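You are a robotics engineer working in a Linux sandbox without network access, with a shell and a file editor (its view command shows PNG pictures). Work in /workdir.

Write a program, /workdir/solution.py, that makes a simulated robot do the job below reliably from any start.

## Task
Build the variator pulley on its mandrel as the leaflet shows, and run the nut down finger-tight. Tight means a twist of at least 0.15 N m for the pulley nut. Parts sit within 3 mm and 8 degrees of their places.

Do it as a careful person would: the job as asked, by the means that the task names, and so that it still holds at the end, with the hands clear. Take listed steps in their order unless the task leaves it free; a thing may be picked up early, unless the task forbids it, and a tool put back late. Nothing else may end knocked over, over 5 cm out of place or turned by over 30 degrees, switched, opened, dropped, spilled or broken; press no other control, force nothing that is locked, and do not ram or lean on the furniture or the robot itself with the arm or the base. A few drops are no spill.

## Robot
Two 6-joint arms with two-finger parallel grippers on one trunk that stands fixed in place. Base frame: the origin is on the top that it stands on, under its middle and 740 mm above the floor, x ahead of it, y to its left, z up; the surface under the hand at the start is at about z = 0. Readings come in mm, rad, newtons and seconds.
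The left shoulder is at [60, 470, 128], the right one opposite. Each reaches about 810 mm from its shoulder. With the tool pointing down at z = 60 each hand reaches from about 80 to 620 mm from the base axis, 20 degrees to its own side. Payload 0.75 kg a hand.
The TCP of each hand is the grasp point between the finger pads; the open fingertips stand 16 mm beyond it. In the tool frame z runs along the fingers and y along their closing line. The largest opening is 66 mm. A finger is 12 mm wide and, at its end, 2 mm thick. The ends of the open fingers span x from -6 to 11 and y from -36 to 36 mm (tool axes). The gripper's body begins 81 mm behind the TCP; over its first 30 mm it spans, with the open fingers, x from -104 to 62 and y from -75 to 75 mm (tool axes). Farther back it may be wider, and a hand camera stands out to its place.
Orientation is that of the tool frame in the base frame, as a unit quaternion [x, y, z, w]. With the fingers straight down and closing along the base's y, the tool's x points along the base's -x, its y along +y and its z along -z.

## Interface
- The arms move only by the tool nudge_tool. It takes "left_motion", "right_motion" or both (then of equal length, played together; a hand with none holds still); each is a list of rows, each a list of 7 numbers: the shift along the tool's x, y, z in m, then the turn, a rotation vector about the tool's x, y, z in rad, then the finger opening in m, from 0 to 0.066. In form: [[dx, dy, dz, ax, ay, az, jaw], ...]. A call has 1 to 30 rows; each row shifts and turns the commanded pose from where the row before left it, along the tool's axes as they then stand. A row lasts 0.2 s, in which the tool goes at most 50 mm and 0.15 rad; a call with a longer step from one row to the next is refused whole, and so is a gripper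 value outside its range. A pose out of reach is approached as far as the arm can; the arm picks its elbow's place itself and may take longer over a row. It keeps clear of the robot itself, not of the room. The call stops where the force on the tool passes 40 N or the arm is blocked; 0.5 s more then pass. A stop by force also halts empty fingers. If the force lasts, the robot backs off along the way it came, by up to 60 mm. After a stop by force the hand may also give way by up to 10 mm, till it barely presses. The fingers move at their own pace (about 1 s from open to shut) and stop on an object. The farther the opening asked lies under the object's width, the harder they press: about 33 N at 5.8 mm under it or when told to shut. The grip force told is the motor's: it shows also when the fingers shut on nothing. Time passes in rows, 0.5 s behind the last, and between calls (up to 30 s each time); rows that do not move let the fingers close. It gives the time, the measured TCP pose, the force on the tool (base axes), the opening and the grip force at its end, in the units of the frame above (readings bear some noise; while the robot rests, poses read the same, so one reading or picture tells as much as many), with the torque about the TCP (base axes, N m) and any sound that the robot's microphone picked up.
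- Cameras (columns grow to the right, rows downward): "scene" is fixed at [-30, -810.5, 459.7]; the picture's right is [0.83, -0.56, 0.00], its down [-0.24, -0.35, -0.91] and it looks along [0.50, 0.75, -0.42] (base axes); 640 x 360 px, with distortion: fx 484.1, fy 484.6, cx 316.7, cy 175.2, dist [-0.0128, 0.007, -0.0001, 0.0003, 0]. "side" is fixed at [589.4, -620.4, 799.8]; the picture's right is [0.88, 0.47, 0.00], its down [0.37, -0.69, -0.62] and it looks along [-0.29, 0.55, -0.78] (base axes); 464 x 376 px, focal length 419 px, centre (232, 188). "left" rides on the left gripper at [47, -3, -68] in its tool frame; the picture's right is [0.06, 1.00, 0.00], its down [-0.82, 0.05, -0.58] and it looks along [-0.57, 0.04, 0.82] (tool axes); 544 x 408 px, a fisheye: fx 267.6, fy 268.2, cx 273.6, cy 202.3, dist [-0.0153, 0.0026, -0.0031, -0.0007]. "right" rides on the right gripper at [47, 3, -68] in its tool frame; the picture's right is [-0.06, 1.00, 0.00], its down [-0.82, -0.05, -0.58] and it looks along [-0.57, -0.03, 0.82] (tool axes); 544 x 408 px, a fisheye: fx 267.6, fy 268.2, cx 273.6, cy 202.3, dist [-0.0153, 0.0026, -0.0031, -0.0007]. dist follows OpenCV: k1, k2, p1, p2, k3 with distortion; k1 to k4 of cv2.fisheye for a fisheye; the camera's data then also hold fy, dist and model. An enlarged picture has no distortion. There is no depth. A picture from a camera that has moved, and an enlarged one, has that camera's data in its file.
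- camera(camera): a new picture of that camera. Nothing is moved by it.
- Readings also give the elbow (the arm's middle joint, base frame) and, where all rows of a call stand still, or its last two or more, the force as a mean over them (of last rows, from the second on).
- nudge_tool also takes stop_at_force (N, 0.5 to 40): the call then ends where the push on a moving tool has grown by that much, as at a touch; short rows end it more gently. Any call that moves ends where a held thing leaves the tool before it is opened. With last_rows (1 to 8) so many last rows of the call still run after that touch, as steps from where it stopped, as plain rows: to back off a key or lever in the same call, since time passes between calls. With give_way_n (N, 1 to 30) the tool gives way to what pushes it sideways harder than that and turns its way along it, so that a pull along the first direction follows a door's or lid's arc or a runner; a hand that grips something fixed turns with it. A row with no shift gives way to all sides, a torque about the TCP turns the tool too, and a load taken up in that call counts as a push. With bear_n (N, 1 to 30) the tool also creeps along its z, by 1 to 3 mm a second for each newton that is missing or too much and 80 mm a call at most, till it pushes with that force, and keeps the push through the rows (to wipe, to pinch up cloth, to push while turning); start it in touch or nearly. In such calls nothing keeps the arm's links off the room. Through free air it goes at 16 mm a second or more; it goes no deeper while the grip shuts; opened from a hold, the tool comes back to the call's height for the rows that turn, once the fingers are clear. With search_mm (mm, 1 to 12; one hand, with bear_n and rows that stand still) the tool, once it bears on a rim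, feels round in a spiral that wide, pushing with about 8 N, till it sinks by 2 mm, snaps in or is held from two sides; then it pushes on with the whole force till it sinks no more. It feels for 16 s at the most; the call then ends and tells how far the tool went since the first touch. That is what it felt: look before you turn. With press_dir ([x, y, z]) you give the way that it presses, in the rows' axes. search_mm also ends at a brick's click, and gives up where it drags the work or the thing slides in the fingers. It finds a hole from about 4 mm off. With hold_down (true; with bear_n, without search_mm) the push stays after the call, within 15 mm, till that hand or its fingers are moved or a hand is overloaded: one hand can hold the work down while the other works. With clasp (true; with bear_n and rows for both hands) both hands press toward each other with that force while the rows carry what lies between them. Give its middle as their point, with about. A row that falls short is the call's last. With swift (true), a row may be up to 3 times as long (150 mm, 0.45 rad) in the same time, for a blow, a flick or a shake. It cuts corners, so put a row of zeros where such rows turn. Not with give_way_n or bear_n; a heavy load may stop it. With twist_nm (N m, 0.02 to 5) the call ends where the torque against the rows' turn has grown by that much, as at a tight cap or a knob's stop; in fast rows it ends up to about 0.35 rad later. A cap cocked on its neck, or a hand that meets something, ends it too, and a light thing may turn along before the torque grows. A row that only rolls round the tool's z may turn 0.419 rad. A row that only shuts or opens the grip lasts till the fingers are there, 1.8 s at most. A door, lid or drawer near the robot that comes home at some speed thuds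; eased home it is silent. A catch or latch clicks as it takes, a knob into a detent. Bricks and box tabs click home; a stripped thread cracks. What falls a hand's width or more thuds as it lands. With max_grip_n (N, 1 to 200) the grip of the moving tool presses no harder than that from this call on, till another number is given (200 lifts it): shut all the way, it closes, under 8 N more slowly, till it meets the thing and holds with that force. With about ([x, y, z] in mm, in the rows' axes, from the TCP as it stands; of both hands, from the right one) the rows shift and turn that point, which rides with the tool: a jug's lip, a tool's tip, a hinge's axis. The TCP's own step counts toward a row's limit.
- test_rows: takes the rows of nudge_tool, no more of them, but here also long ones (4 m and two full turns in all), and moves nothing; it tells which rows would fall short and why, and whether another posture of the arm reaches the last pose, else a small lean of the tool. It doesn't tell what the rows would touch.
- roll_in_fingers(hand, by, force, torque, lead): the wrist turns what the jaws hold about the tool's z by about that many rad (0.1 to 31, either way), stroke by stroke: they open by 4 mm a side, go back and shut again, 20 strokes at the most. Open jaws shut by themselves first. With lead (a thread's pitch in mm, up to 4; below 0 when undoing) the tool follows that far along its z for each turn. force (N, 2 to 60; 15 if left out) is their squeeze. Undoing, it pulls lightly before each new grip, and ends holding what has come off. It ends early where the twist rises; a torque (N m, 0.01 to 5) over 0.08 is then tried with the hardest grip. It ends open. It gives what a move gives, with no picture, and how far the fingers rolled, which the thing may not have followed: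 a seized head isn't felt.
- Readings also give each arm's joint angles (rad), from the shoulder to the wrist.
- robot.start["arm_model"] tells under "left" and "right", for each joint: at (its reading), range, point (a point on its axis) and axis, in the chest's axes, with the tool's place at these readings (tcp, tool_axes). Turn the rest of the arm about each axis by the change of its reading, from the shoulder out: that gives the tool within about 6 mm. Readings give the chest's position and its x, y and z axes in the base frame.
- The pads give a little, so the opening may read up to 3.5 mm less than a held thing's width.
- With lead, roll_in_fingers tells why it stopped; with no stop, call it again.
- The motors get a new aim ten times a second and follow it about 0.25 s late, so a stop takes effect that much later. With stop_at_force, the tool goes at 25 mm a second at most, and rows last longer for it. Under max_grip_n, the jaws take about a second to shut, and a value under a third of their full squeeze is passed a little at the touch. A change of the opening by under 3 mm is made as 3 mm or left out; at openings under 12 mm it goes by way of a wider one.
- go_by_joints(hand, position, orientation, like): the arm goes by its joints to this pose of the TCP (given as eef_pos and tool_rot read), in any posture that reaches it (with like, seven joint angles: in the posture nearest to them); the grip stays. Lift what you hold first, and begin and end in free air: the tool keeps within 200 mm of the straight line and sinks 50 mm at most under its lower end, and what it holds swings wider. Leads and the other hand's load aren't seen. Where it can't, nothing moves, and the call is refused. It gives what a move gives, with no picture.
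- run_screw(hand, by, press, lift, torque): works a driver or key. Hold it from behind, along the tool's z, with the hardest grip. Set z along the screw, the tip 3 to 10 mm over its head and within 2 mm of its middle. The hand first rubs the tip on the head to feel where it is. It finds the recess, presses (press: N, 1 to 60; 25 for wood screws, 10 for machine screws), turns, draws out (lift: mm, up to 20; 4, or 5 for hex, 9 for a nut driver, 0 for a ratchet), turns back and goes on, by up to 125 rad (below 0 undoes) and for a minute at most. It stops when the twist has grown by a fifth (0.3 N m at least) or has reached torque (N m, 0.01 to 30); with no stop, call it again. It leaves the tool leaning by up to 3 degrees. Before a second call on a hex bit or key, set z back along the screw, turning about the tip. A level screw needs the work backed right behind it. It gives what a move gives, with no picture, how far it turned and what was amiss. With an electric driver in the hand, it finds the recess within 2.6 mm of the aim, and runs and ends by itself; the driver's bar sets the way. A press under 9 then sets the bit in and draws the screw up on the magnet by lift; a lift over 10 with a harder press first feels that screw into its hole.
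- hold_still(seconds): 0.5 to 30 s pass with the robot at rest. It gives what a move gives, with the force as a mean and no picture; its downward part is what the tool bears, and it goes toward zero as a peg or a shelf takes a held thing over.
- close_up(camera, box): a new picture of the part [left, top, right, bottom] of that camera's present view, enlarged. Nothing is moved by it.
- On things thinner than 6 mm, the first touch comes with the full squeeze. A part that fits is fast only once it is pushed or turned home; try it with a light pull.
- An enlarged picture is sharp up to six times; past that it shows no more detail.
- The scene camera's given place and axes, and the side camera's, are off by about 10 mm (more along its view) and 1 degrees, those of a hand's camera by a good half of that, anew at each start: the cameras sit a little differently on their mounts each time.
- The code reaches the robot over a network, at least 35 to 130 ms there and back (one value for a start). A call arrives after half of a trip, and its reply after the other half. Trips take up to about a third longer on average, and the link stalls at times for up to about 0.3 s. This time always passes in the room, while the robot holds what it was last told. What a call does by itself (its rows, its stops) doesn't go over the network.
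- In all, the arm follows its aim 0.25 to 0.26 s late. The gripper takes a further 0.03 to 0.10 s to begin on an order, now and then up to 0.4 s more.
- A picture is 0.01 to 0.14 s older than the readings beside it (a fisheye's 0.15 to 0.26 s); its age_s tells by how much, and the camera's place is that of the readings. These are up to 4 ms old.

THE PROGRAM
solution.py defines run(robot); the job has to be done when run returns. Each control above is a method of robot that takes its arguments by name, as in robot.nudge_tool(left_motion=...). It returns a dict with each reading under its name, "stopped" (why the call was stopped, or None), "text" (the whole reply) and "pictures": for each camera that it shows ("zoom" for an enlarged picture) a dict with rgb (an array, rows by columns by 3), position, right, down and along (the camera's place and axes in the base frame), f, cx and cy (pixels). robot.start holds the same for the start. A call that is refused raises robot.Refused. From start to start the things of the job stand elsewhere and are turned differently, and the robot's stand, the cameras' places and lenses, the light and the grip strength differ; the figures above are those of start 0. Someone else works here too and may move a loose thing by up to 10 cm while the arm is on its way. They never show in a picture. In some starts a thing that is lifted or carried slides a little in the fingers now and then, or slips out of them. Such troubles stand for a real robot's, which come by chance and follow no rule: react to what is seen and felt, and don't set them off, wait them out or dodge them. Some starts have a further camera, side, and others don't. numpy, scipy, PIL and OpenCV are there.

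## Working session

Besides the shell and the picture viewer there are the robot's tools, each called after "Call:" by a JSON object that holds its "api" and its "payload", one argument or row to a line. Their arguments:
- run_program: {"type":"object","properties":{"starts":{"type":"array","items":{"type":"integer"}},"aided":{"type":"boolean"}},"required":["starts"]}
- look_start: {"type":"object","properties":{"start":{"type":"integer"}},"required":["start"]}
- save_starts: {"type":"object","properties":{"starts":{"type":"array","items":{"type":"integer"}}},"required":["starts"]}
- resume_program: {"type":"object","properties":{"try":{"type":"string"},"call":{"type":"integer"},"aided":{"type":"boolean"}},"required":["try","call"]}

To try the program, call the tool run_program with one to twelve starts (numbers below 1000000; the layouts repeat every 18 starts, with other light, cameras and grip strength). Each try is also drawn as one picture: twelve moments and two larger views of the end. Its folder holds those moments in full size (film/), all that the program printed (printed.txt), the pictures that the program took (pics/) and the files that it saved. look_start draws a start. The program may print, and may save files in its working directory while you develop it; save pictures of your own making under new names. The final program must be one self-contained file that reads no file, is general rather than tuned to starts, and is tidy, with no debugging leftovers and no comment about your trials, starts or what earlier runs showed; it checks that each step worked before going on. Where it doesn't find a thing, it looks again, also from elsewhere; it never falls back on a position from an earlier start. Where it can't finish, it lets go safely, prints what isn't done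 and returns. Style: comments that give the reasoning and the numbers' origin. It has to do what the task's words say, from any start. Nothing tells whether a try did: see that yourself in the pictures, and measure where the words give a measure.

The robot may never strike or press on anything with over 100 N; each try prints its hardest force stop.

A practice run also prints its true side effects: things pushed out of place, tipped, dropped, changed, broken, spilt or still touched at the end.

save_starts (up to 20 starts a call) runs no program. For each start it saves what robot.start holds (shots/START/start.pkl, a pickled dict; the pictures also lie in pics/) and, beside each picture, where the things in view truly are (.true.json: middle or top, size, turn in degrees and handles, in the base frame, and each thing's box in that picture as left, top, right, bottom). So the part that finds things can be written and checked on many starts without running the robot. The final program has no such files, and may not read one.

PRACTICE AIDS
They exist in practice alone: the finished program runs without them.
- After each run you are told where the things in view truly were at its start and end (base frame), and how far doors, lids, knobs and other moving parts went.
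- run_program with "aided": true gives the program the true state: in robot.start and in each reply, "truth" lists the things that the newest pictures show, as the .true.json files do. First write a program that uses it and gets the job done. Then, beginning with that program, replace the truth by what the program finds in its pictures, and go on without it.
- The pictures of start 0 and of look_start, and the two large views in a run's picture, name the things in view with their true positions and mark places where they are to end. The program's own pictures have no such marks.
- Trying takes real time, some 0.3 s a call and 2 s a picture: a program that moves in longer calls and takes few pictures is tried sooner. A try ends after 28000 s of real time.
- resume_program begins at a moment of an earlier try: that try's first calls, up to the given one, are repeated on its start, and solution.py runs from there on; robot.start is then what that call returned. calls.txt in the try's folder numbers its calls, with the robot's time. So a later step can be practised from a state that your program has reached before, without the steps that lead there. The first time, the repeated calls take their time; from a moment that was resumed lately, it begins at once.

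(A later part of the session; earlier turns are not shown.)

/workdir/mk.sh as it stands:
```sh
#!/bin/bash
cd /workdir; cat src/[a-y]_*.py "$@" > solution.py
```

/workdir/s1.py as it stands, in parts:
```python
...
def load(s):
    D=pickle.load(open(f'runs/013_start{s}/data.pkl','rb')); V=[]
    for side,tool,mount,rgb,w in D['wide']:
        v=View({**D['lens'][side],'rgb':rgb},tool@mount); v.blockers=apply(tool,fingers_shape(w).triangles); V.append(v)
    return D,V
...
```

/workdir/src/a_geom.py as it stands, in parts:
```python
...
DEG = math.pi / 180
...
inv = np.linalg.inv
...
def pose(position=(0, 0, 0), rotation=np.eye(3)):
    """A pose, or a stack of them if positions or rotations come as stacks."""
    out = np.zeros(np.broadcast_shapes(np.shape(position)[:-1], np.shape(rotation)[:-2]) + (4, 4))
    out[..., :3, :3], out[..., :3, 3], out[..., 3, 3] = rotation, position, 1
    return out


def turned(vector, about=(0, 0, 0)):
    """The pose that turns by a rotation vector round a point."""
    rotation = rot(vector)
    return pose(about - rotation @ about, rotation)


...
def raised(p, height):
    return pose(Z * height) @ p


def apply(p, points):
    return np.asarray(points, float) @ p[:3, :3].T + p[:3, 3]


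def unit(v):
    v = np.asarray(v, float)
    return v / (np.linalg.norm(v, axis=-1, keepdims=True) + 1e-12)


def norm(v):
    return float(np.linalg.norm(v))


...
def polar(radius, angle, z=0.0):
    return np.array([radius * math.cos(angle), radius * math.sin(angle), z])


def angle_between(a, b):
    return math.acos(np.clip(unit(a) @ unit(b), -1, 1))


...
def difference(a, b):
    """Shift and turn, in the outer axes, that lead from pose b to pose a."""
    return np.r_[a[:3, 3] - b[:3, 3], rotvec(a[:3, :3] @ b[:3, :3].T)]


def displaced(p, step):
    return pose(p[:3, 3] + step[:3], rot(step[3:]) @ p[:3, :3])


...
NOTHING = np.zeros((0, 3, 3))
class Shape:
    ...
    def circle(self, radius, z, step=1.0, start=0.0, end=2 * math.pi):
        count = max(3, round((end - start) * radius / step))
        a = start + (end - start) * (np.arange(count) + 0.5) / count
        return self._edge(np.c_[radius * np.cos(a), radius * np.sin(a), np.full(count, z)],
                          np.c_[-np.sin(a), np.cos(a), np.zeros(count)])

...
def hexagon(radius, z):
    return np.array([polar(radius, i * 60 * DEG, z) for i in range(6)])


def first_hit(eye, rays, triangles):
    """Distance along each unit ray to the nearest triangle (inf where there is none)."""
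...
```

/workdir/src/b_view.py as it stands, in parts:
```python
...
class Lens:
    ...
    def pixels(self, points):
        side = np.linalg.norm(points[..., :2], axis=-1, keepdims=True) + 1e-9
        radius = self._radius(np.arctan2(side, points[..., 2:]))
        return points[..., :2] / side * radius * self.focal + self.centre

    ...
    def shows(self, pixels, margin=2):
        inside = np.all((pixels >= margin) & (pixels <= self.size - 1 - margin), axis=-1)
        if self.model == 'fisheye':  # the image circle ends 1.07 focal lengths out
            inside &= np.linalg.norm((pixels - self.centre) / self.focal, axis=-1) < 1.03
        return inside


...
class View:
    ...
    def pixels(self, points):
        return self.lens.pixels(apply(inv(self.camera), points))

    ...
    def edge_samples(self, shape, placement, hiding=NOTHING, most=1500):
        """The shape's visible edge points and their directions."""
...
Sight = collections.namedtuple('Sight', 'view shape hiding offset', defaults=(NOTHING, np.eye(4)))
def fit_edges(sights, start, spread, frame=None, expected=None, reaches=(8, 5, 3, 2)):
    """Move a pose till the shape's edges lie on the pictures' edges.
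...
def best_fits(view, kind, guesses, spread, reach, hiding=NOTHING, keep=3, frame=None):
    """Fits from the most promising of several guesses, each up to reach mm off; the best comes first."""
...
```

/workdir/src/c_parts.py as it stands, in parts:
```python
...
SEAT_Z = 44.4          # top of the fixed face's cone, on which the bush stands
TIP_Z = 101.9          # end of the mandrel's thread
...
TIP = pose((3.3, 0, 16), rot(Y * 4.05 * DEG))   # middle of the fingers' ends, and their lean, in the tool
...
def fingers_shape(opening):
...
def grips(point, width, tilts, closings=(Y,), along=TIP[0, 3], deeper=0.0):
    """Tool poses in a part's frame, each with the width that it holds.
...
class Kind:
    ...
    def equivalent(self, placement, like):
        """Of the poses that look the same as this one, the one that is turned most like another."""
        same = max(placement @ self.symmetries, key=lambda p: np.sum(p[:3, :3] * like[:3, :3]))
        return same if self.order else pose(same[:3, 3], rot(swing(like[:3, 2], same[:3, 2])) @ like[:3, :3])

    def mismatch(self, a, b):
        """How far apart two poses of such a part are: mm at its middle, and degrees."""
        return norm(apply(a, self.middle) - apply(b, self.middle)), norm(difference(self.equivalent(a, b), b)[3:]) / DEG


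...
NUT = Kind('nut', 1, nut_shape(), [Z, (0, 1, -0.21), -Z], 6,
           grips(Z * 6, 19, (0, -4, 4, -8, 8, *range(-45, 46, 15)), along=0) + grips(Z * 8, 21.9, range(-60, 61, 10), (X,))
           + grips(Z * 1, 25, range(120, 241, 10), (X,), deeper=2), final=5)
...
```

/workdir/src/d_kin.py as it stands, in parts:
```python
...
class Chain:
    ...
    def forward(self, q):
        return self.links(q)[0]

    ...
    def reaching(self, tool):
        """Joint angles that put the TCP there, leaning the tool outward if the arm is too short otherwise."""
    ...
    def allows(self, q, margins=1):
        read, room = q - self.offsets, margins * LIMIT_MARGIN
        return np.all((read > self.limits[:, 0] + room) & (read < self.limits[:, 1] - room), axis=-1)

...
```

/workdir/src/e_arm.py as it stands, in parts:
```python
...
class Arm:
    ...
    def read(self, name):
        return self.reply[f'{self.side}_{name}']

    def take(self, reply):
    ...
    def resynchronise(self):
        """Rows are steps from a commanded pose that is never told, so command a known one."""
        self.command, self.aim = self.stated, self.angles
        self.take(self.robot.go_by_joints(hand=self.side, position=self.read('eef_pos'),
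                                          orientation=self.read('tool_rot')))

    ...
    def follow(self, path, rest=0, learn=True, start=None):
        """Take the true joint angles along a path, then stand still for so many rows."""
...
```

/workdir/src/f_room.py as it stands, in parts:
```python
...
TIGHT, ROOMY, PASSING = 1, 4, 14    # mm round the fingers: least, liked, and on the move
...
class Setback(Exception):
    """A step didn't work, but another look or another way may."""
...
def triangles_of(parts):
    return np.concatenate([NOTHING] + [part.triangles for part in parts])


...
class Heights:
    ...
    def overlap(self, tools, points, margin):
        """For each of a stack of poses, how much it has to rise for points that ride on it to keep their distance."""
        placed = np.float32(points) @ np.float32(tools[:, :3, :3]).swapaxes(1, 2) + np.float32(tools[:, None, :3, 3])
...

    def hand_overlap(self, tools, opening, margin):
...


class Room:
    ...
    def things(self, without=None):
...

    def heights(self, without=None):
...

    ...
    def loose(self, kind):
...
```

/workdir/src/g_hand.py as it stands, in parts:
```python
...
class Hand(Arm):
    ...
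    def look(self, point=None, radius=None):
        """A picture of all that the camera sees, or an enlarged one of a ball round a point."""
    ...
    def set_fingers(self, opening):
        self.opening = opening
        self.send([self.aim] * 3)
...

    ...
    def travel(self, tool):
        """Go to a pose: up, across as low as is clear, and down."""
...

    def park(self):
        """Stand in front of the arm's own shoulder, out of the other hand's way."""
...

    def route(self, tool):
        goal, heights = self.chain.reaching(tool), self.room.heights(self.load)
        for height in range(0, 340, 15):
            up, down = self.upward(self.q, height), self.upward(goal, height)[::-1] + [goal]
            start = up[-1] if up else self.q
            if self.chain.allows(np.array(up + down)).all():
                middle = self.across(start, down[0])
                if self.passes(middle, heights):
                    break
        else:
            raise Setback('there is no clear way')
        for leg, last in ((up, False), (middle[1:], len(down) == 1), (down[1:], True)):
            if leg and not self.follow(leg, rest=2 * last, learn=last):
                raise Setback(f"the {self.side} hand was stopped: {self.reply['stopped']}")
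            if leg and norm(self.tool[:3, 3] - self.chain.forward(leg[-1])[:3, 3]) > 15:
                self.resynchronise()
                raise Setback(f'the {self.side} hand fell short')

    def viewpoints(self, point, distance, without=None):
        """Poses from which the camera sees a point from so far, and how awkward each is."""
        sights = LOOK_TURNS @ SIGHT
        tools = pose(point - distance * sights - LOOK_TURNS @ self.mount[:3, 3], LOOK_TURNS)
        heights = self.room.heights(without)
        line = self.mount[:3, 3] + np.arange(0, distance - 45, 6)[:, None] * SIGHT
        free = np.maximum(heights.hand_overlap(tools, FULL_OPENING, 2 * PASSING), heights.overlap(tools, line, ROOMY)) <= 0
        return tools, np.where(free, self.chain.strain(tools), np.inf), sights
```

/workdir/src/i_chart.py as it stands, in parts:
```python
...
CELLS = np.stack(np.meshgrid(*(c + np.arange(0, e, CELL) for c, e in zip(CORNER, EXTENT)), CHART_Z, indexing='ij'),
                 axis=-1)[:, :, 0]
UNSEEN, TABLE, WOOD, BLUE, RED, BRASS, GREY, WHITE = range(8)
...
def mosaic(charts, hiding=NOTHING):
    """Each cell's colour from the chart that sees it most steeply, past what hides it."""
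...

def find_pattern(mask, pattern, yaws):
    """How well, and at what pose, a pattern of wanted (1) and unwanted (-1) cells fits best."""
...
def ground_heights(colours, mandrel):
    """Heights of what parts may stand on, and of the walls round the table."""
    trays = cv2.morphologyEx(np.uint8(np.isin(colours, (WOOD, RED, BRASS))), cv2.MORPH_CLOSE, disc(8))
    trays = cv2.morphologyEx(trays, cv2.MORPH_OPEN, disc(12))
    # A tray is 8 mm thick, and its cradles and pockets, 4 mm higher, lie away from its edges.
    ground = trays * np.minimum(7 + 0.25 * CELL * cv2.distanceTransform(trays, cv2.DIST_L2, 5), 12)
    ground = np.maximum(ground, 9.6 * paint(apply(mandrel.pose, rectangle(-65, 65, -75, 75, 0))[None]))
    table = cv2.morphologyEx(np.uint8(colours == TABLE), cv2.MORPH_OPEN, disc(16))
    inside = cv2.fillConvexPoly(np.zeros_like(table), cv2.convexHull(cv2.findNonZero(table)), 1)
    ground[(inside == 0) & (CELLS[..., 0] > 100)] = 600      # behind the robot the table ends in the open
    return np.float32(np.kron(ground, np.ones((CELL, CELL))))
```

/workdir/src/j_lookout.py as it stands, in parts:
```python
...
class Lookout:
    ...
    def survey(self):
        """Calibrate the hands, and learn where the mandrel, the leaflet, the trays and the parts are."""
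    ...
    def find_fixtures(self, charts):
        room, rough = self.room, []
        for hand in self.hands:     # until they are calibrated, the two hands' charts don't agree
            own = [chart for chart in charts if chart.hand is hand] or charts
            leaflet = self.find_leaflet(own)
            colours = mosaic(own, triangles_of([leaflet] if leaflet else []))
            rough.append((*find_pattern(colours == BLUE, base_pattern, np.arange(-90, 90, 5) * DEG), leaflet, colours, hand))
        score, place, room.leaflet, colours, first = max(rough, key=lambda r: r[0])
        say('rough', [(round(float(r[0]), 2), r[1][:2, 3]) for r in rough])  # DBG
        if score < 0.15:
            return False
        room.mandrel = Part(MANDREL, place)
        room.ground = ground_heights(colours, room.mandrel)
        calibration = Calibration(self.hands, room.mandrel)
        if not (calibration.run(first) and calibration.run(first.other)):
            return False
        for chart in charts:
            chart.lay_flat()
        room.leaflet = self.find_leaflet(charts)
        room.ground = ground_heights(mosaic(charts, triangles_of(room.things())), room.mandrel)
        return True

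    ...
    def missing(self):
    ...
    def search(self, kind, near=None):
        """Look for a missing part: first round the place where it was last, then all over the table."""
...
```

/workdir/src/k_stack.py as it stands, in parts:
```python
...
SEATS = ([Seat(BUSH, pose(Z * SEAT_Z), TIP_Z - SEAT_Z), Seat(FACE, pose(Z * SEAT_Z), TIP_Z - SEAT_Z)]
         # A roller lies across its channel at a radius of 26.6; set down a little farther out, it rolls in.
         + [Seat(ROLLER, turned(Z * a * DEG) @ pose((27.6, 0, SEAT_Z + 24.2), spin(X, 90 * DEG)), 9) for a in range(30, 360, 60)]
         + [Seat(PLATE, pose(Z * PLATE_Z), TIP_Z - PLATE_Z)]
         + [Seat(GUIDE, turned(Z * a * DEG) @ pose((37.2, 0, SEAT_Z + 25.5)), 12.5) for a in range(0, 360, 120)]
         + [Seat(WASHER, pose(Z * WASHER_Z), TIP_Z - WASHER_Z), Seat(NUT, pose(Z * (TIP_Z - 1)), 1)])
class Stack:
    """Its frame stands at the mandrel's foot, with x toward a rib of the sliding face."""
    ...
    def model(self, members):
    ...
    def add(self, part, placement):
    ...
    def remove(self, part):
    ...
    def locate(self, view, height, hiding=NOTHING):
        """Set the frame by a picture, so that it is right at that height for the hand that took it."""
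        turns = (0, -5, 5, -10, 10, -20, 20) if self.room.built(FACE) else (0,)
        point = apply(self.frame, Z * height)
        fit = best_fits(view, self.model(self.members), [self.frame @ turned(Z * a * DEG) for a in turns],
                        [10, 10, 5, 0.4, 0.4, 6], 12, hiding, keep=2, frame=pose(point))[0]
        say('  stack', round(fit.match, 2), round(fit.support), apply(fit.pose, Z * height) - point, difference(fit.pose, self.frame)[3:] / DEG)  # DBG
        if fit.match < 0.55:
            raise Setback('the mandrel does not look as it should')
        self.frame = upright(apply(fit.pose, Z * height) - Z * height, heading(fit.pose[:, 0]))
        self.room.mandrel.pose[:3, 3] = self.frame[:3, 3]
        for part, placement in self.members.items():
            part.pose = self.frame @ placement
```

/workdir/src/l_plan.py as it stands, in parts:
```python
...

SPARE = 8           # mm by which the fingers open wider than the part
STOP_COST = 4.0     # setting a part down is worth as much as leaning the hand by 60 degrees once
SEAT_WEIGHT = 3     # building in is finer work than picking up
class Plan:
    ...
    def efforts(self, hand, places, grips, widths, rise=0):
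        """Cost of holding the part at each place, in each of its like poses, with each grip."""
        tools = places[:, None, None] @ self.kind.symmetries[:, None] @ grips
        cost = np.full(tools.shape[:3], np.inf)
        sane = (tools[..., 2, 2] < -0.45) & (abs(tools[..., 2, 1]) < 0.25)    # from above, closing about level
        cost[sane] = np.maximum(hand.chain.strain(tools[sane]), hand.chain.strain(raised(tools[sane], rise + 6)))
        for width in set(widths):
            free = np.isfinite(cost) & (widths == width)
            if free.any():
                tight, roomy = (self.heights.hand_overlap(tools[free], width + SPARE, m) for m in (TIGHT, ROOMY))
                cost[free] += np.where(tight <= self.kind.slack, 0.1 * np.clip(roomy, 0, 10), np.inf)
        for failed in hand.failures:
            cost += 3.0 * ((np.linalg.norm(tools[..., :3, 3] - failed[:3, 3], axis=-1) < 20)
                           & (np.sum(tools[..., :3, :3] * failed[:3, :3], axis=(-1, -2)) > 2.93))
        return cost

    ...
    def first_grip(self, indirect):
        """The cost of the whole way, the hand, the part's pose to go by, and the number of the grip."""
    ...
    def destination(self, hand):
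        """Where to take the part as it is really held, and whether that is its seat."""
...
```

```bash
cd /workdir && python3 - <<'E'
def sub(f,a,b):
    s=open(f).read(); assert s.count(a)==1,(f,a,s.count(a)); open(f,'w').write(s.replace(a,b))
sub('src/l_plan.py','''SPARE = 8           # mm by which the fingers open wider than the part
''','''SPARE, SNUG = 8, 4  # mm by which the fingers open wider than the part: as a rule, and where room is short
''')
sub('src/l_plan.py','''                tight, roomy = (self.heights.hand_overlap(tools[free], width + SPARE, m) for m in (TIGHT, ROOMY))
                cost[free] += np.where(tight <= self.kind.slack, 0.1 * np.clip(roomy, 0, 10), np.inf)
''','''                tight = self.heights.hand_overlap(tools[free], width + SNUG, TIGHT)
                roomy = self.heights.hand_overlap(tools[free], width + SPARE, ROOMY)
                cost[free] += np.where(tight <= self.kind.slack, 0.06 * np.clip(roomy, 0, 10), np.inf)
''')
E
(OMP_NUM_THREADS=1 python3 p1.py 0 1 2 3 4 5 6 7 8 > v/p1.txt 2>&1 &  OMP_NUM_THREADS=1 python3 p1.py 9 10 11 12 13 14 15 16 17 > v/p2.txt 2>&1; wait); cat v/p1.txt v/p2.txt | sed 's/roller://g'
```

```text
0 7s/3 bush: l4[0>0](270,0) r0[0>0]  face: r1[12>12]   r2[0>0]   r2[0>0]   r2[0>0]   r2[0>0]   r2[0>0]   r2[0>0]  plate: l4[0>0](230,0) r0[0>0]  guide: r0[0>0]  guide: r1[10>10]  guide: r1[10>10]  washer: r0[4>4]  nut: r0[0>0]
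1 19s/9 bush: l4[0>0](290,20) r0[7>7]  face: r0[6>6]   r2[0>0]   r3[0>15]   r3[0>15]   r3[0>15]   r2[0>0]   r2[0>0]  plate: r2[18>18]  guide: r0[0>0]  guide: r1[10>10]  guide: l18[50>40](359,135) r9[50>40]  washer: r0[4>4]  nut: l4[10>10](200,50) r0[4>4]
2 12s/5 bush: l1[14>14]  face: l1[12>12]   l4[30>15]   l5[45>15]   l4[30>15]   l5[45>0]   l5[45>0]   r3[0>15]  plate: l1[12>12]  guide: r2[20>20]  guide: r6[20>20](310,30) l1[10>10]  guide: l0[0>0]  washer: r3[20>20]  nut: l1[8>8]
3 18s/7 bush: l2[21>21]  face: r2[18>18]   r4[0>15]   r5[0>30]   r4[0>15]   r5[0>30]   r3[0>15]   r3[0>15]  plate: l2[18>18]  guide: r1[10>10]  guide: r7[10>10](200,-50) l2[20>20]  guide: r6[0>0](200,-50) l1[10>10]  washer: r1[12>12]  nut: l7[0>0](280,0) r3[8>8]
4 2s/0 bush: r0[0>0]  face: l1[18>18]   r2[0>0]   r2[0>0]   r2[0>0]   r2[0>0]   r2[0>0]   r2[0>0]  plate: l1[12>12]  guide: r0[0>0]  guide: r0[0>0]  guide: r1[10>10]  washer: r0[4>4]  nut: r0[0>0]
5 3s/1 bush: l0[7>7]  face: l0[6>6]   l4[30>15]   l4[30>15]   l3[30>0]   l4[30>0]   r4[0>15]   r3[0>15]  plate: l0[6>6]  guide: l1[10>10]  guide: l1[10>10]  guide: r2[20>20]  washer: r2[20>20]  nut: l0[4>4]
6 5s/3 bush: l0[0>0]  face: l0[0>0]   l2[15>0]   l2[15>0]   l3[15>0]   l3[30>0]   l3[30>0]   r3[0>15]  plate: l0[0>0]  guide: l1[10>10]  guide: r5[0>0](270,-20) l0[0>0]  guide: r4[20>20]  washer: r3[20>20]  nut: l0[8>8]
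7 10s/1 bush: l0[0>0]  face: l0[0>0]   l3[30>0]   r7[10>10](230,-10) l2[0>0]   r5[15>30]   r6[15>0](230,-10) l2[0>0]   l5[45>0]   r3[0>15]  plate: l0[0>0]  guide: r2[10>10]  guide: INF  guide: INF  washer: r2[20>20]  nut: l0[8>8]
8 4s/1 bush: l4[0>0](290,0) r0[0>0]  face: r1[6>6]   r2[0>0]   r2[0>0]   r2[0>0]   r2[0>0]   r2[0>0]   r2[0>0]  plate: l4[0>0](250,50) r0[6>6]  guide: r0[0>0]  guide: r1[10>10]  guide: r2[20>20]  washer: r0[4>4]  nut: r0[0>0]
9 28s/8 bush: l1[14>14]  face: l1[12>12]   l4[30>15]   l5[45>15]   l4[30>15]   l5[45>0]   l5[45>15]   r3[0>15]  plate: l1[12>12]  guide: l2[20>20]  guide: r5[0>0](200,-50) l1[10>10]  guide: l13[10>10](200,-40) r9[40>50](250,120) l0[0>0]  washer: r6[4>4](200,-50) l1[12>12]  nut: r5[15>15](280,0) l1[8>8]
10 12s/3 bush: l1[14>14]  face: l0[0>0]   l3[30>0]   r6[10>10](200,-10) l2[0>0]   r5[15>30]   r6[0>0](200,-10) l2[0>0]   l4[45>0]   r3[0>15]  plate: l0[0>0]  guide: l1[0>0]  guide: r4[0>0](220,-20) l0[0>0]  guide: l7[30>30](230,210) l0[0>0]  washer: r2[20>20]  nut: l0[8>8]
11 10s/5 bush: r0[7>7]  face: l4[0>0](260,30) r0[6>6]   r2[0>0]   r3[0>15]   r3[0>15]   r3[0>0]   r2[0>0]   r2[0>0]  plate: l4[0>0](220,30) r0[6>6]  guide: r0[0>0]  guide: l5[0>0](200,50) r1[10>10]  guide: r3[20>20]  washer: r1[4>4]  nut: l4[8>8](280,0) r0[4>4]
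12 6s/1 bush: l4[28>28]  face: l0[0>0]   r3[0>15]   l3[15>0]   r3[0>15]   l3[30>0]   r3[0>15]   r2[0>0]  plate: l0[0>0]  guide: r1[10>10]  guide: l3[20>20]  guide: INF  washer: r1[12>12]  nut: l0[0>0]
13 7s/4 bush: l2[21>21]  face: l2[18>18]   r2[0>0]   r2[0>0]   r2[0>0]   r2[0>0]   r2[0>0]   r2[0>0]  plate: l2[18>18]  guide: r0[0>0]  guide: r0[0>0]  guide: r5[30>30]  washer: r0[4>4]  nut: r6[30>30](130,-330) r0[0>0]
14 8s/4 bush: r1[14>14]  face: l4[0>0](200,0) r0[6>6]   r2[0>0]   r3[0>15]   r3[0>15]   r3[0>0]   r2[0>0]   r2[0>0]  plate: l4[0>0](200,50) r0[6>6]  guide: r0[0>0]  guide: r11[40>50](300,-110) r1[10>10]  guide: r2[10>10]  washer: r1[4>4]  nut: r0[4>4]
15 10s/4 bush: l0[0>0]  face: l0[0>0]   l2[15>0]   l2[15>0]   l3[15>0]   l3[30>0]   l3[30>0]   l4[30>0]  plate: l0[0>0]  guide: l0[0>0]  guide: r5[10>10](240,60) l0[0>0]  guide: r4[0>0](230,10) l0[0>0]  washer: r5[4>4](230,10) l0[4>4]  nut: l0[0>0]
16 10s/4 bush: l0[7>7]  face: l0[6>6]   l4[30>15]   l4[30>15]   l3[30>0]   l4[30>0]   r4[0>15]   r3[0>15]  plate: l0[6>6]  guide: r2[10>10]  guide: r5[30>30]  guide: r5[30>30]  washer: r2[20>20]  nut: l0[4>4]
17 6s/3 bush: r0[0>0]  face: l2[18>18]   r2[0>0]   r2[0>0]   r2[0>0]   r2[0>0]   r2[0>0]   r2[0>0]  plate: l2[18>18]  guide: r0[0>0]  guide: r2[10>10]  guide: r8[40>40](270,-170) r0[0>0]  washer: r0[4>4]  nut: l4[0>0](200,50) r0[0>0]
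```

```bash
cd /workdir && python3 - <<'E'
def sub(f,a,b):
    s=open(f).read(); assert s.count(a)==1,(f,a,s.count(a)); open(f,'w').write(s.replace(a,b))
sub('src/g_hand.py','''    def viewpoints(self''','''    def drive(self, path, **options):
        if not self.follow(path, **options):
            raise Setback(f"the {self.side} hand was stopped: {self.reply['stopped'] or 'out of reach'}")

    def move(self, tool):
        """Go straight to a pose close by."""
        start, step = self.tool, difference(tool, self.tool)
        count = math.ceil(max(norm(step[:3]) / 12, norm(step[3:]) / 0.06, 1))
        self.drive([self.chain.reaching(displaced(start, step * (i + 1) / count)) for i in range(count)], rest=1)

    def height_over(self, tool):
        return self.tool[2, 3] - tool[2, 3]

    def creep(self, tool, tolerance):
        """Come down to just above a pose in ever shorter steps, each of which mends the last one's error."""
        for attempt in range(3):
            if attempt:
                self.move(raised(tool, 10))
            for _ in range(8):
                height, aside = self.height_over(tool), norm((self.tool - tool)[:2, 3])
                say('   creep %.1f %.2f' % (height, aside))  # DBG
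                if height < 1.2 or (height < 4 and aside < tolerance):
                    break
                self.move(raised(tool, max(0.5 * height - 1, 0)))
            if aside < 1.6 * tolerance:
                return

    def sink(self, tool, beyond):
        """Go down to a pose, and a little beyond, without feedback, so that what is met can guide the hand.

        The arm gives by 1 mm for 1.5 N, so a hand that stays behind its aim has met something.
        Tells how high over the pose it ends.
        """
        height, last = self.height_over(tool), None
        for aim in np.linspace(height, -beyond, math.ceil(max(height + beyond, 0) / 5) + 1)[1:]:
            q = self.chain.reaching(raised(tool, aim))
            self.drive([q], learn=False, start=last)
            last = q
            say('   sink %.1f' % aim, (self.tool - tool)[:3, 3], self.read('contact_force'))  # DBG
            if self.height_over(tool) > aim + 3.5:
                break
        return self.height_over(tool)

    def wiggle(self, tool, radius):
        """Circle under a light push, so that a part that stands on an edge finds its opening."""
        middle = raised(tool, self.height_over(tool) - 4)
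        path = [self.chain.reaching(pose(polar(radius, a)) @ middle) for a in np.arange(13) * 45 * DEG]
        self.drive(path + [self.chain.reaching(middle)], learn=False)
        say('   wiggle', (self.tool - tool)[:3, 3], self.read('contact_force'))  # DBG

    def holds(self, width):
        """Whether the fingers stand as they would on something that wide; the pads give by up to 3.5 mm."""
        return -5 < self.read('grip_width') - width < 2.5

    def inspect_load(self):
        """See how the part lies in the fingers. Mostly it can have slid along them, or tipped between them."""
        kind, tips, expected = self.load.kind, self.tool @ pose(TIP[:3, 3]), self.tool @ self.hold
        view = self.look(apply(expected, kind.middle), kind.radius + 8)
        guesses = [turned(tips[:3, 1] * a * DEG, tips[:3, 3]) @ expected for a in (0, -8, 8, -18, 18)]
        fit = best_fits(view, kind, guesses, [6, 1.5, 6, 3, 6, 5], 7, frame=tips)[0]
        hold = inv(self.tool) @ kind.equivalent(fit.pose, expected)
        say('  hold', round(fit.match, 2), round(fit.support), difference(hold, self.hold) / [1, 1, 1, DEG, DEG, DEG], self.read('grip_width'))  # DBG
        keep('hold', view, [(kind.shape, fit.pose)])  # DBG
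        if fit.match > 0.5:
            self.hold = hold
        return fit.match > 0.5

    def would_see(self, tool, points):
        """The share of some points that the camera would see from a pose, past the fingers and their load."""
        camera = tool @ self.mount
        hiding = np.concatenate([fingers_shape(self.read('grip_width')).triangles, apply(self.hold, self.load.kind.shape.triangles)])
        rays = points - camera[:3, 3]
        free = first_hit(camera[:3, 3], unit(rays), apply(tool, hiding)) > np.linalg.norm(rays, axis=1)
        return np.mean(free & self.lens.shows(self.lens.pixels(apply(inv(camera), points)), 12))

    def viewpoints(self''')
sub('src/g_hand.py','''            if leg and not self.follow(leg, rest=2 * last, learn=last):
                raise Setback(f"the {self.side} hand was stopped: {self.reply['stopped']}")
            if leg and norm(self.tool[:3, 3] - self.chain.forward(leg[-1])[:3, 3]) > 15:
                self.resynchronise()
                raise Setback(f'the {self.side} hand fell short')
''','''            if leg:
                self.drive(leg, rest=2 * last, learn=last)
                if norm(self.tool[:3, 3] - self.chain.forward(leg[-1])[:3, 3]) > 15:
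                    self.resynchronise()
                    raise Setback(f'the {self.side} hand fell short')
''')
sub('src/k_stack.py','pose((27.6, 0, SEAT_Z + 24.2)','pose((27.2, 0, SEAT_Z + 24.1)')
sub('src/k_stack.py','''        if fit.match < 0.55:
''','''        keep('stack', view, [(self.model(self.members).shape, fit.pose)])  # DBG
        if fit.match < 0.5:
''')
open('src/k_stack.py','a').write('''
    def inspect(self, view, part):
        """How a part that has been let go lies in the frame, and how well it was recognised."""
        self.locate(view, part.middle[2])
        rest = self.model({other: placement for other, placement in self.members.items() if other is not part})
        frame = fit_edges([Sight(view, rest.shape, part.triangles)], self.frame, [0.7, 0.7, 0.7, 0.2, 0.2, 3],
                          pose(apply(self.frame, Z * part.middle[2]))).pose
        guesses = [raised(part.pose, h) @ turned(Z * a * DEG) for h in (0, 5) for a in (0, -6, 6)]
        fit = best_fits(view, part.kind, guesses, [3, 3, 3, 5, 5, 5], 5, apply(frame, rest.shape.triangles), keep=2)[0]
        keep('seated', view, [(part.kind.shape, fit.pose), (rest.shape, frame)])  # DBG
        return inv(frame) @ part.kind.equivalent(fit.pose, part.pose), fit.match
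''')
E
cat > src/m_job.py <<'E'


# --------------------------------------------------------------------------
# The job.
# --------------------------------------------------------------------------

ATTEMPTS = 12       # at one seat; setting a part down on the way counts as one
PITCH = 1.25        # of the M12 fine thread
TWIST = 0.3         # N m; twice what is asked, since the arm reads torque roughly


class Job:
    def __init__(self, robot):
        self.robot, self.hands = robot, [Hand(robot, 'left'), Hand(robot, 'right')]
        self.room = Room([hand.chain for hand in self.hands])
        for hand, other in zip(self.hands, self.hands[::-1]):
            hand.room, hand.other = self.room, other
        self.lookout, self.stack = Lookout(self.hands, self.room), None
        self.last_seen = None       # where a part went missing
        self.to_do = list(SEATS)

    def run(self):
        self.lookout.survey()
        self.stack = Stack(self.room)
        say('survey', self.hands[0].reply['t'], [(p.kind.name, p.middle) for p in self.room.parts], self.room.mandrel.pose[:3, 3], [h.chain.offsets / DEG for h in self.hands])  # DBG
        while self.to_do:
            self.fill(self.to_do[0])
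            self.to_do.pop(0)

    def fill(self, seat):
        for _ in range(ATTEMPTS):
            try:
                hand = next((hand for hand in self.hands if hand.load), None) or self.pick(seat)
                if self.deliver(hand, seat):
                    return
            except Setback as setback:
                print(f'{seat.kind.name}: {setback}')
                say('SETBACK', setback)  # DBG
                self.recover()
        raise Setback(f'the {seat.kind.name} could not be built in')

    def recover(self):
        """Take note of a part that has left the fingers, and lift the hands clear."""
        for hand in self.hands:
            if hand.load and not hand.holds(hand.load.kind.widths[hand.grip]):
                self.lose(hand.load, hand.tool[:3, 3])
                hand.load = None
                hand.set_fingers(25)
            if not hand.parked:
                with contextlib.suppress(Setback):
                    hand.move(raised(hand.tool, np.clip(170 - hand.tool[2, 3], 10, 50)))

    def lose(self, part, place):
        self.room.parts.remove(part)
        self.last_seen = place

    def plan(self, part, seat):
        return Plan(self.hands, self.room, part, self.stack.frame @ seat.pose, seat.entry)

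    def choose(self, seat):
        """The part to fetch for a seat, and how: straight if one can be, else by way of the table."""
        if seat.kind in self.lookout.missing():
            self.lookout.search(seat.kind, self.last_seen)
            self.last_seen = None
        plans = [self.plan(part, seat) for part in self.room.loose(seat.kind)]
        for indirect, limit in ((False, STOP_COST), (True, np.inf)):
            if indirect:
                for plan in plans[1:]:
                    plan.stops = plans[0].stops     # they differ only in the little room that each part takes
            cost, plan, *how = min(((how[0], plan, *how[1:]) for plan in plans for how in [plan.first_grip(indirect)]),
                                   key=lambda way: way[0], default=(np.inf, None))
            if cost < limit:
                say('choose', seat.kind.name, round(cost, 1), how[0].side, how[2], plan.part.middle, self.hands[0].reply['t'], self.hands[1].reply['t'])  # DBG
                return plan, *how
        raise Setback('none is within reach' if plans else 'none was found')

    def pick(self, seat):
        plan, hand, placement, grip = self.choose(seat)
        part, kind, width = plan.part, plan.kind, plan.kind.widths[grip]
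        tool = placement @ kind.grips[grip]
        roomy = plan.heights.hand_overlap(tool[None], width + SPARE, TIGHT)[0] <= kind.slack
        hand.opening = width + (SPARE if roomy else SNUG)
        hand.failures.append(tool)      # until it has worked
        hand.travel(raised(tool, 25 + kind.radius))
        view = hand.look(part.middle, kind.radius + 14)
        near = [thing for thing in self.room.things(part) if norm(thing.middle - part.middle) < thing.kind.radius + 70]
        fit = best_fits(view, kind, [turned(Z * a * DEG, part.middle) @ placement for a in (0, -8, 8)],
                        [12, 12, 3, 2, 2, 8], 12, triangles_of(near), keep=2)[0]
        part.pose = kind.equivalent(fit.pose, placement)
        shift, turn = kind.mismatch(part.pose, placement)
        say('  hover', round(fit.match, 2), round(fit.support), difference(part.pose, placement) / [1, 1, 1, DEG, DEG, DEG])  # DBG
        keep('hover', view, [(kind.shape, fit.pose)])  # DBG
        if fit.match < 0.6 or shift > 8 or turn > 12:
            hand.failures.pop()
            self.lose(part, apply(placement, kind.middle))
            raise Setback('it is not as it was')
        tool = part.pose @ kind.grips[grip]
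        hand.creep(raised(tool, 4), 1.0)
        if hand.sink(tool, 0) > kind.slack + 1:
            raise Setback('the fingers met something')
        opening = hand.opening
        hand.set_fingers(0)
        say('  grip', hand.read('grip_width'), hand.read('finger_force'), (hand.tool - tool)[:3, 3])  # DBG
        if not hand.holds(width):
            hand.set_fingers(opening)
            raise Setback('the fingers missed it')
        hand.load, hand.hold, hand.grip = part, inv(hand.tool) @ part.pose, grip
        hand.hold[1, 3] = inv(kind.grips[grip])[1, 3]       # the fingers centre it between them
        hand.failures.pop()
        hand.move(raised(hand.tool, 30))
        hand.inspect_load()
        return hand

    def deliver(self, hand, seat):
        """Take the held part on; tells whether it is built in now."""
        goal, final = self.plan(hand.load, seat).destination(hand)
        say('deliver', hand.side, final, goal[:3, 3], 'lean %.0f' % (angle_between((goal @ inv(hand.hold))[:3, 2], -Z) / DEG))  # DBG
        hand.failures.append(goal @ inv(hand.hold))
        if final:
            self.build_in(hand, seat, inv(self.stack.frame) @ goal)
        else:
            self.set_down(hand, goal)
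        hand.failures.pop()
        return final

    def let_go(self, hand, placement, rise):
        part, hand.load = hand.load, None
        part.pose = placement
        hand.set_fingers(part.kind.widths[hand.grip] + SNUG + 1)
        hand.move(raised(hand.tool, rise))

    def set_down(self, hand, goal):
        hand.travel(raised(goal @ inv(hand.hold), 25))
        hand.inspect_load()
        tool = goal @ inv(hand.hold)
        hand.creep(raised(tool, 3), 1.5)
        if hand.sink(tool, 4.5) > 4:
            raise Setback('something is in the way')
        self.let_go(hand, goal, 25)

    def look_past_load(self, hand, hover, height):
        """Find the stack from as near a pose as the held part allows."""
        tip = apply(self.stack.frame, hexagon(9, TIP_Z))
        back, aside = unit(np.cross(Z, hover[:3, 1])), unit(hover[:3, 1] * (1, 1, 0))
        shifts = [back * b + aside * a for b in (0, -12, 12, -24, 24) for a in (0, -40, 40, -70, 70, -100, 100)]
        tools = pose(np.array(shifts)) @ hover
        free = hand.chain.allows(np.array([hand.chain.reaching(tool) for tool in tools]), 2)
        heights = self.room.heights(hand.load)
        free &= heights.hand_overlap(tools, hand.read('grip_width'), 2 * ROOMY) <= 0
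        free &= heights.overlap(tools, apply(hand.hold, hand.load.kind.corners), 2 * ROOMY) <= 0
        cost = [norm(shift) - 150 * hand.would_see(hand.chain.forward(hand.chain.reaching(tool)), tip) + 300 * (not ok)
                for shift, tool, ok in zip(shifts, tools, free)]
        hand.travel(tools[np.argmin(cost)])
        self.stack.locate(hand.look(apply(self.stack.frame, Z * 70), 62), height,
                          apply(hand.tool @ hand.hold, hand.load.kind.shape.triangles))

    def build_in(self, hand, seat, placement):
        """Lower the held part into its seat, where it is to lie like that in the stack's frame."""
        part, stack = hand.load, self.stack
        foot = apply(placement, part.kind.corners)[:, 2].min()
        clear = TIP_Z + 16 - foot

        def seated():
            return stack.frame @ placement @ inv(hand.hold)

        self.look_past_load(hand, raised(seated(), clear), foot + seat.entry)
        hand.move(raised(seated(), clear))
        if not hand.inspect_load():
            raise Setback('it cannot be made out in the fingers')
        tool = seated()
        hand.creep(raised(tool, seat.entry + 2), 0.5)
        left = hand.sink(tool, 3)
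        for radius in (1.2, 2.0, 2.0):
            if left > 2.2:
                hand.wiggle(tool, radius)
                left = hand.sink(tool, 3)
        if left > 2.2:
            hand.move(raised(tool, clear))
            raise Setback(f'it stuck {left:.0f} mm above its seat')
        if part.kind is NUT:
            return self.run_down(hand)
        self.let_go(hand, stack.frame @ placement, max(TIP_Z + 30 - hand.tool[2, 3], 30))
        stack.add(part, placement)
        seen, match = stack.inspect(hand.look(apply(stack.frame, Z * 70), 62), part)
        say('  SEATED', part.kind.name, round(match, 2), difference(seen, placement) / [1, 1, 1, DEG, DEG, DEG])  # DBG

    def run_down(self, hand):
        for i in range(6):
            hand.take(self.robot.roll_in_fingers(hand=hand.side, by=15, force=15, torque=TWIST, lead=PITCH))
            say('roll', hand.reply['text'], hand.tool[:3, 3], self.stack.frame[:3, 3])  # DBG
            hand.look(apply(self.stack.frame, Z * 95), 30)
            if hand.reply['stopped']:
                break
        hand.load = None
        hand.opening = 30
        hand.resynchronise()
        hand.move(raised(hand.tool, 40))


def run(robot):
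    job = Job(robot)
    try:
        job.run()
    except Setback as setback:
        print('Not done:', setback)
        say('NOT DONE', setback)  # DBG
    for hand in job.hands:
        hand.park()
E
cat > x1.py <<'E'


import pickle,time,sys
np.set_printoptions(precision=2,suppress=True,linewidth=200)
OUT=open('out.txt','w'); KEPT=[0]
def say(*a): print(*a,file=OUT,flush=True)
def keep(name,view,items):
    im=cv2.resize(view.rgb,None,fx=1.5,fy=1.5,interpolation=cv2.INTER_CUBIC); raw=im.copy()
    for k,(shape,T) in enumerate(items):
        hid=np.concatenate([NOTHING]+[apply(t,s.triangles) for s,t in items if s is not shape])
        for u in (view.pixels(view.edge_samples(shape,T,hid)[0])+.5)*1.5-.5: cv2.circle(im,(int(round(u[0])),int(round(u[1]))),1,[(0,255,255),(255,0,255)][k%2],-1)
    KEPT[0]+=1; cv2.imwrite('k%03d_%s.jpg'%(KEPT[0],name),im[...,::-1]); print('    [k%03d]'%KEPT[0],file=OUT)
E
echo 'def keep(*a): pass' >> dev.py
./mk.sh x1.py && python3 -c "import solution" && rm -f out.txt
```

```text
(no output)
```

Call:
{"api": "run_program", "payload": {
  "starts": [0,4,8]
}}

```text
start 0: the program crashed; ended at 94 s after 44 calls; force stops 0; side effects: none; picture: runs/015_start0/film.png
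truly, at the start (base frame, mm): steel bush middle [361.0, 151.0, 17.0], turned 87.0 degrees; sliding pulley face middle [159.0, 35.0, 19.0], turned 27.0 degrees; ramp plate middle [429.0, 235.0, 5.0], turned 24.0 degrees; roller weight middle [291.0, -270.0, 17.0], turned -90.0 degrees; roller weight middle [291.0, -315.0, 17.0], turned -91.0 degrees; roller weight middle [291.0, -360.0, 17.0], turned -90.0 degrees; roller weight middle [329.0, -270.0, 17.0], turned -90.0 degrees; roller weight middle [329.0, -315.0, 17.0], turned -90.0 degrees; roller weight middle [329.0, -360.0, 17.0], turned -90.0 degrees; slide guide middle [330.0, -139.0, 20.0], turned 106.0 degrees; slide guide middle [439.0, -263.0, 18.0], turned 93.0 degrees; slide guide middle [309.0, -392.0, 18.0], turned 153.0 degrees; thick washer middle [417.0, -394.0, 18.0], turned -90.0 degrees; pulley nut middle [217.0, -189.0, 7.0], turned -30.0 degrees; leaflet middle [623.0, -153.0, 133.0], turned -88.0 degrees
truly, at the end (base frame, mm): steel bush middle [361.0, 151.0, 17.0], turned 87.0 degrees; sliding pulley face middle [159.0, 35.0, 19.0], turned 27.0 degrees; ramp plate middle [429.0, 235.0, 5.0], turned 24.0 degrees; roller weight middle [291.0, -270.0, 17.0], turned -90.0 degrees; roller weight middle [291.0, -315.0, 17.0], turned -91.0 degrees; roller weight middle [291.0, -360.0, 17.0], turned -90.0 degrees; roller weight middle [329.0, -270.0, 17.0], turned -90.0 degrees; roller weight middle [329.0, -315.0, 17.0], turned -90.0 degrees; roller weight middle [329.0, -360.0, 17.0], turned -90.0 degrees; slide guide middle [330.0, -139.0, 20.0], turned 106.0 degrees; slide guide middle [439.0, -263.0, 18.0], turned 93.0 degrees; slide guide middle [309.0, -392.0, 18.0], turned 153.0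 degrees; thick washer middle [417.0, -394.0, 18.0], turned -90.0 degrees; pulley nut middle [217.0, -189.0, 7.0], turned -30.0 degrees
Traceback (most recent call last):
  File "solution.py", line 1846, in run
    job.run()
    ~~~~~~~^^
  File "solution.py", line 1666, in run
    self.lookout.survey()
    ~~~~~~~~~~~~~~~~~~~^^
  File "solution.py", line 1363, in survey
    if self.find_fixtures(charts):
       ~~~~~~~~~~~~~~~~~~^^^^^^^^
  File "solution.py", line 1371, in find_fixtures
    leaflet = self.find_leaflet(own)
  File "solution.py", line 1391, in find_leaflet
    score, place = find_pattern(mosaic(charts) == WHITE, foot_pattern, np.arange(-42, 43, 3) * DEG)
                                ~~~~~~^^^^^^^^
  File "solution.py", line 1291, in mosaic
    best = np.argmax(np.where(colours == UNSEEN, 0, [chart.steepness for chart in charts]), axis=0)
ValueError: attempt to get argmax of an empty sequence

start 4: the program crashed; ended at 60 s after 36 calls; force stops 0; side effects: none; picture: runs/015_start4/film.png
truly, at the start (base frame, mm): steel bush middle [341.0, -57.0, 17.0], turned -154.0 degrees; sliding pulley face middle [226.0, 158.0, 19.0], turned 113.0 degrees; ramp plate middle [248.0, 351.0, 5.0], turned -109.0 degrees; roller weight middle [141.0, -220.0, 17.0], turned -90.0 degrees; roller weight middle [141.0, -265.0, 17.0], turned -90.0 degrees; roller weight middle [141.0, -310.0, 17.0], turned -90.0 degrees; roller weight middle [179.0, -220.0, 17.0], turned -90.0 degrees; roller weight middle [179.0, -265.0, 17.0], turned -90.0 degrees; roller weight middle [179.0, -310.0, 17.0], turned -90.0 degrees; slide guide middle [333.0, -330.0, 10.0], turned 138.0 degrees; slide guide middle [144.0, -128.0, 10.0], turned -39.0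 degrees; slide guide middle [321.0, -257.0, 10.0], turned 113.0 degrees; thick washer middle [267.0, -344.0, 18.0], turned -90.0 degrees; pulley nut middle [344.0, -107.0, 7.0], turned -93.0 degrees; leaflet middle [489.0, -97.0, 133.0], turned -90.0 degrees
truly, at the end (base frame, mm): steel bush middle [341.0, -57.0, 17.0], turned -154.0 degrees; sliding pulley face middle [226.0, 158.0, 19.0], turned 113.0 degrees; ramp plate middle [248.0, 351.0, 5.0], turned -109.0 degrees; roller weight middle [141.0, -220.0, 17.0], turned -90.0 degrees; roller weight middle [141.0, -265.0, 17.0], turned -90.0 degrees; roller weight middle [141.0, -310.0, 17.0], turned -90.0 degrees; roller weight middle [179.0, -220.0, 17.0], turned -90.0 degrees; roller weight middle [179.0, -265.0, 17.0], turned -90.0 degrees; roller weight middle [179.0, -310.0, 17.0], turned -90.0 degrees; slide guide middle [333.0, -330.0, 10.0], turned 138.0 degrees; slide guide middle [144.0, -128.0, 10.0], turned -39.0 degrees; slide guide middle [321.0, -257.0, 10.0], turned 113.0 degrees; thick washer middle [267.0, -344.0, 18.0], turned -90.0 degrees; pulley nut middle [344.0, -107.0, 7.0], turned -93.0 degrees
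Traceback (most recent call last):
  File "solution.py", line 1846, in run
    job.run()
    ~~~~~~~^^
  File "solution.py", line 1666, in run
    self.lookout.survey()
    ~~~~~~~~~~~~~~~~~~~^^
  File "solution.py", line 1363, in survey
    if self.find_fixtures(charts):
       ~~~~~~~~~~~~~~~~~~^^^^^^^^
  File "solution.py", line 1371, in find_fixtures
    leaflet = self.find_leaflet(own)
  File "solution.py", line 1391, in find_leaflet
    score, place = find_pattern(mosaic(charts) == WHITE, foot_pattern, np.arange(-42, 43, 3) * DEG)
                                ~~~~~~^^^^^^^^
  File "solution.py", line 1291, in mosaic
    best = np.argmax(np.where(colours == UNSEEN, 0, [chart.steepness for chart in charts]), axis=0)
ValueError: attempt to get argmax of an empty sequence

start 8: the program crashed; ended at 55 s after 37 calls; force stops 0; side effects: none; picture: runs/015_start8/film.png
truly, at the start (base frame, mm): steel bush middle [179.0, 185.0, 17.0], turned 17.0 degrees; sliding pulley face middle [231.0, 80.0, 19.0], turned 115.0 degrees; ramp plate middle [386.0, 239.0, 5.0], turned -132.0 degrees; roller weight middle [191.0, -270.0, 17.0], turned -90.0 degrees; roller weight middle [191.0, -315.0, 17.0], turned -90.0 degrees; roller weight middle [191.0, -360.0, 17.0], turned -90.0 degrees; roller weight middle [229.0, -270.0, 17.0], turned -90.0 degrees; roller weight middle [229.0, -315.0, 17.0], turned -90.0 degrees; roller weight middle [229.0, -360.0, 17.0], turned -90.0 degrees; slide guide middle [356.0, 63.0, 10.0], turned 114.0 degrees; slide guide middle [206.0, -35.0, 10.0], turned -58.0 degrees; slide guide middle [296.0, -199.0, 10.0], turned -26.0 degrees; thick washer middle [317.0, -394.0, 18.0], turned -90.0 degrees; pulley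 nut middle [174.0, -99.0, 7.0], turned -86.0 degrees; leaflet middle [493.0, -75.0, 133.0], turned -89.0 degrees
truly, at the end (base frame, mm): steel bush middle [179.0, 185.0, 17.0], turned 17.0 degrees; sliding pulley face middle [231.0, 80.0, 19.0], turned 115.0 degrees; ramp plate middle [386.0, 239.0, 5.0], turned -132.0 degrees; roller weight middle [191.0, -270.0, 17.0], turned -90.0 degrees; roller weight middle [191.0, -315.0, 17.0], turned -90.0 degrees; roller weight middle [191.0, -360.0, 17.0], turned -90.0 degrees; roller weight middle [229.0, -270.0, 17.0], turned -90.0 degrees; roller weight middle [229.0, -315.0, 17.0], turned -90.0 degrees; roller weight middle [229.0, -360.0, 17.0], turned -90.0 degrees; slide guide middle [356.0, 63.0, 10.0], turned 114.0 degrees; slide guide middle [206.0, -35.0, 10.0], turned -58.0 degrees; slide guide middle [296.0, -199.0, 10.0], turned -26.0 degrees; thick washer middle [317.0, -394.0, 18.0], turned -90.0 degrees; pulley nut middle [174.0, -99.0, 7.0], turned -86.0 degrees; leaflet middle [493.0, -75.0, 133.0], turned -89.0 degrees
Traceback (most recent call last):
  File "solution.py", line 1846, in run
    job.run()
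    ~~~~~~~^^
  File "solution.py", line 1666, in run
    self.lookout.survey()
    ~~~~~~~~~~~~~~~~~~~^^
  File "solution.py", line 1363, in survey
    if self.find_fixtures(charts):
       ~~~~~~~~~~~~~~~~~~^^^^^^^^
  File "solution.py", line 1371, in find_fixtures
    leaflet = self.find_leaflet(own)
  File "solution.py", line 1391, in find_leaflet
    score, place = find_pattern(mosaic(charts) == WHITE, foot_pattern, np.arange(-42, 43, 3) * DEG)
                                ~~~~~~^^^^^^^^
  File "solution.py", line 1291, in mosaic
    best = np.argmax(np.where(colours == UNSEEN, 0, [chart.steepness for chart in charts]), axis=0)
ValueError: attempt to get argmax of an empty sequence
```

```bash
cd /workdir && cat runs/015_start4/calls.txt; cat runs/015_start4/out.txt; ls runs/015_start4/pics; sed -n '/def chart_table/,/return charts/p' solution.py; grep -n "^STATIONS\|^SMALL\|^LARGE\|^WOOD\|^TABLE" solution.py
```

```text
1 0.8 s go_by_joints
2 1.6 s go_by_joints
3 3.3 s nudge_tool
4 5.1 s nudge_tool
5 5.1 s close_up
6 6.8 s nudge_tool
7 6.8 s close_up
8 9.6 s nudge_tool
9 11.3 s nudge_tool
10 11.4 s close_up
11 13.4 s nudge_tool
12 13.4 s close_up
13 16.9 s nudge_tool
14 16.9 s camera
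15 18.7 s nudge_tool
16 18.8 s camera
17 21.2 s nudge_tool
18 21.3 s camera
19 23.4 s nudge_tool
20 23.5 s camera
21 27.0 s nudge_tool
22 29.9 s nudge_tool
23 29.9 s camera
24 31.8 s nudge_tool
25 31.8 s camera
26 34.0 s nudge_tool
27 34.0 s camera
28 36.0 s nudge_tool
29 36.1 s camera
30 47.1 s nudge_tool
31 47.1 s camera
32 49.6 s nudge_tool
33 49.7 s camera
34 51.7 s nudge_tool
35 51.8 s camera
36 60.0 s nudge_tool
rough [(0.57, array([246., -40.])), (0.57, array([234., -68.]))]
rough [(0.5, array([234., -68.])), (0.5, array([234., -68.]))]
000_left.json
000_left.png
000_right.json
000_right.png
000_scene.json
000_scene.png
000_side.json
000_side.png
006_zoom.json
006_zoom.png
008_zoom.json
008_zoom.png
012_zoom.json
012_zoom.png
014_zoom.json
014_zoom.png
017_left.json
017_left.png
019_left.json
019_left.png
021_left.json
021_left.png
024_left.json
024_left.png
028_right.json
028_right.png
030_right.json
030_right.png
032_right.json
032_right.png
035_right.json
035_right.png
038_right.json
038_right.png
040_right.json
040_right.png
042_right.json
042_right.png
    def chart_table(self, y=220):
        charts = []
        for hand in self.hands:
            for x, lean in STATIONS:
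                with contextlib.suppress(Setback):
                    hand.travel(pose((x, np.sign(hand.chain.shoulder[1]) * y, 290), spin(Y, lean * DEG) @ DOWN))
                    charts.append(Chart(hand))
        return charts
1339:STATIONS = ((340, -18), (320, 0), (190, 0), (110, 22))
1340:LARGE, SMALL = (FACE, PLATE), (BUSH, GUIDE, WASHER, NUT)
```

```bash
cd /workdir && python3 - <<'E'
def sub(f,a,b):
    s=open(f).read(); assert s.count(a)==1,(f,a,s.count(a)); open(f,'w').write(s.replace(a,b))
sub('src/j_lookout.py','''            colours = mosaic(own, triangles_of([leaflet] if leaflet else []))
            rough.append((*find_pattern(colours == BLUE, base_pattern, np.arange(-90, 90, 5) * DEG), leaflet, colours, hand))
        score, place, room.leaflet, colours, first = max(rough, key=lambda r: r[0])
''','''            blue = mosaic(own, triangles_of([leaflet] if leaflet else [])) == BLUE
            rough.append((*find_pattern(blue, base_pattern, np.arange(-90, 90, 5) * DEG), leaflet, hand))
        score, place, room.leaflet, first = max(rough, key=lambda r: r[0])
''')
sub('src/j_lookout.py','''        room.ground = ground_heights(colours, room.mandrel)
''','''        room.ground = ground_heights(mosaic(charts, triangles_of(room.things())), room.mandrel)
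''')
sub('src/j_lookout.py','''            if self.find_fixtures(charts):
''','''            if charts and self.find_fixtures(charts):
''')
sub('src/i_chart.py','''    ground[(inside == 0) & (CELLS[..., 0] > 100)] = 600      # behind the robot the table ends in the open
''','''    ground[(inside == 0) & (CELLS[..., 0] > 420)] = 600      # nearer the robot the table ends in the open
''')
E
./mk.sh x1.py
```

```text
(no output)
```

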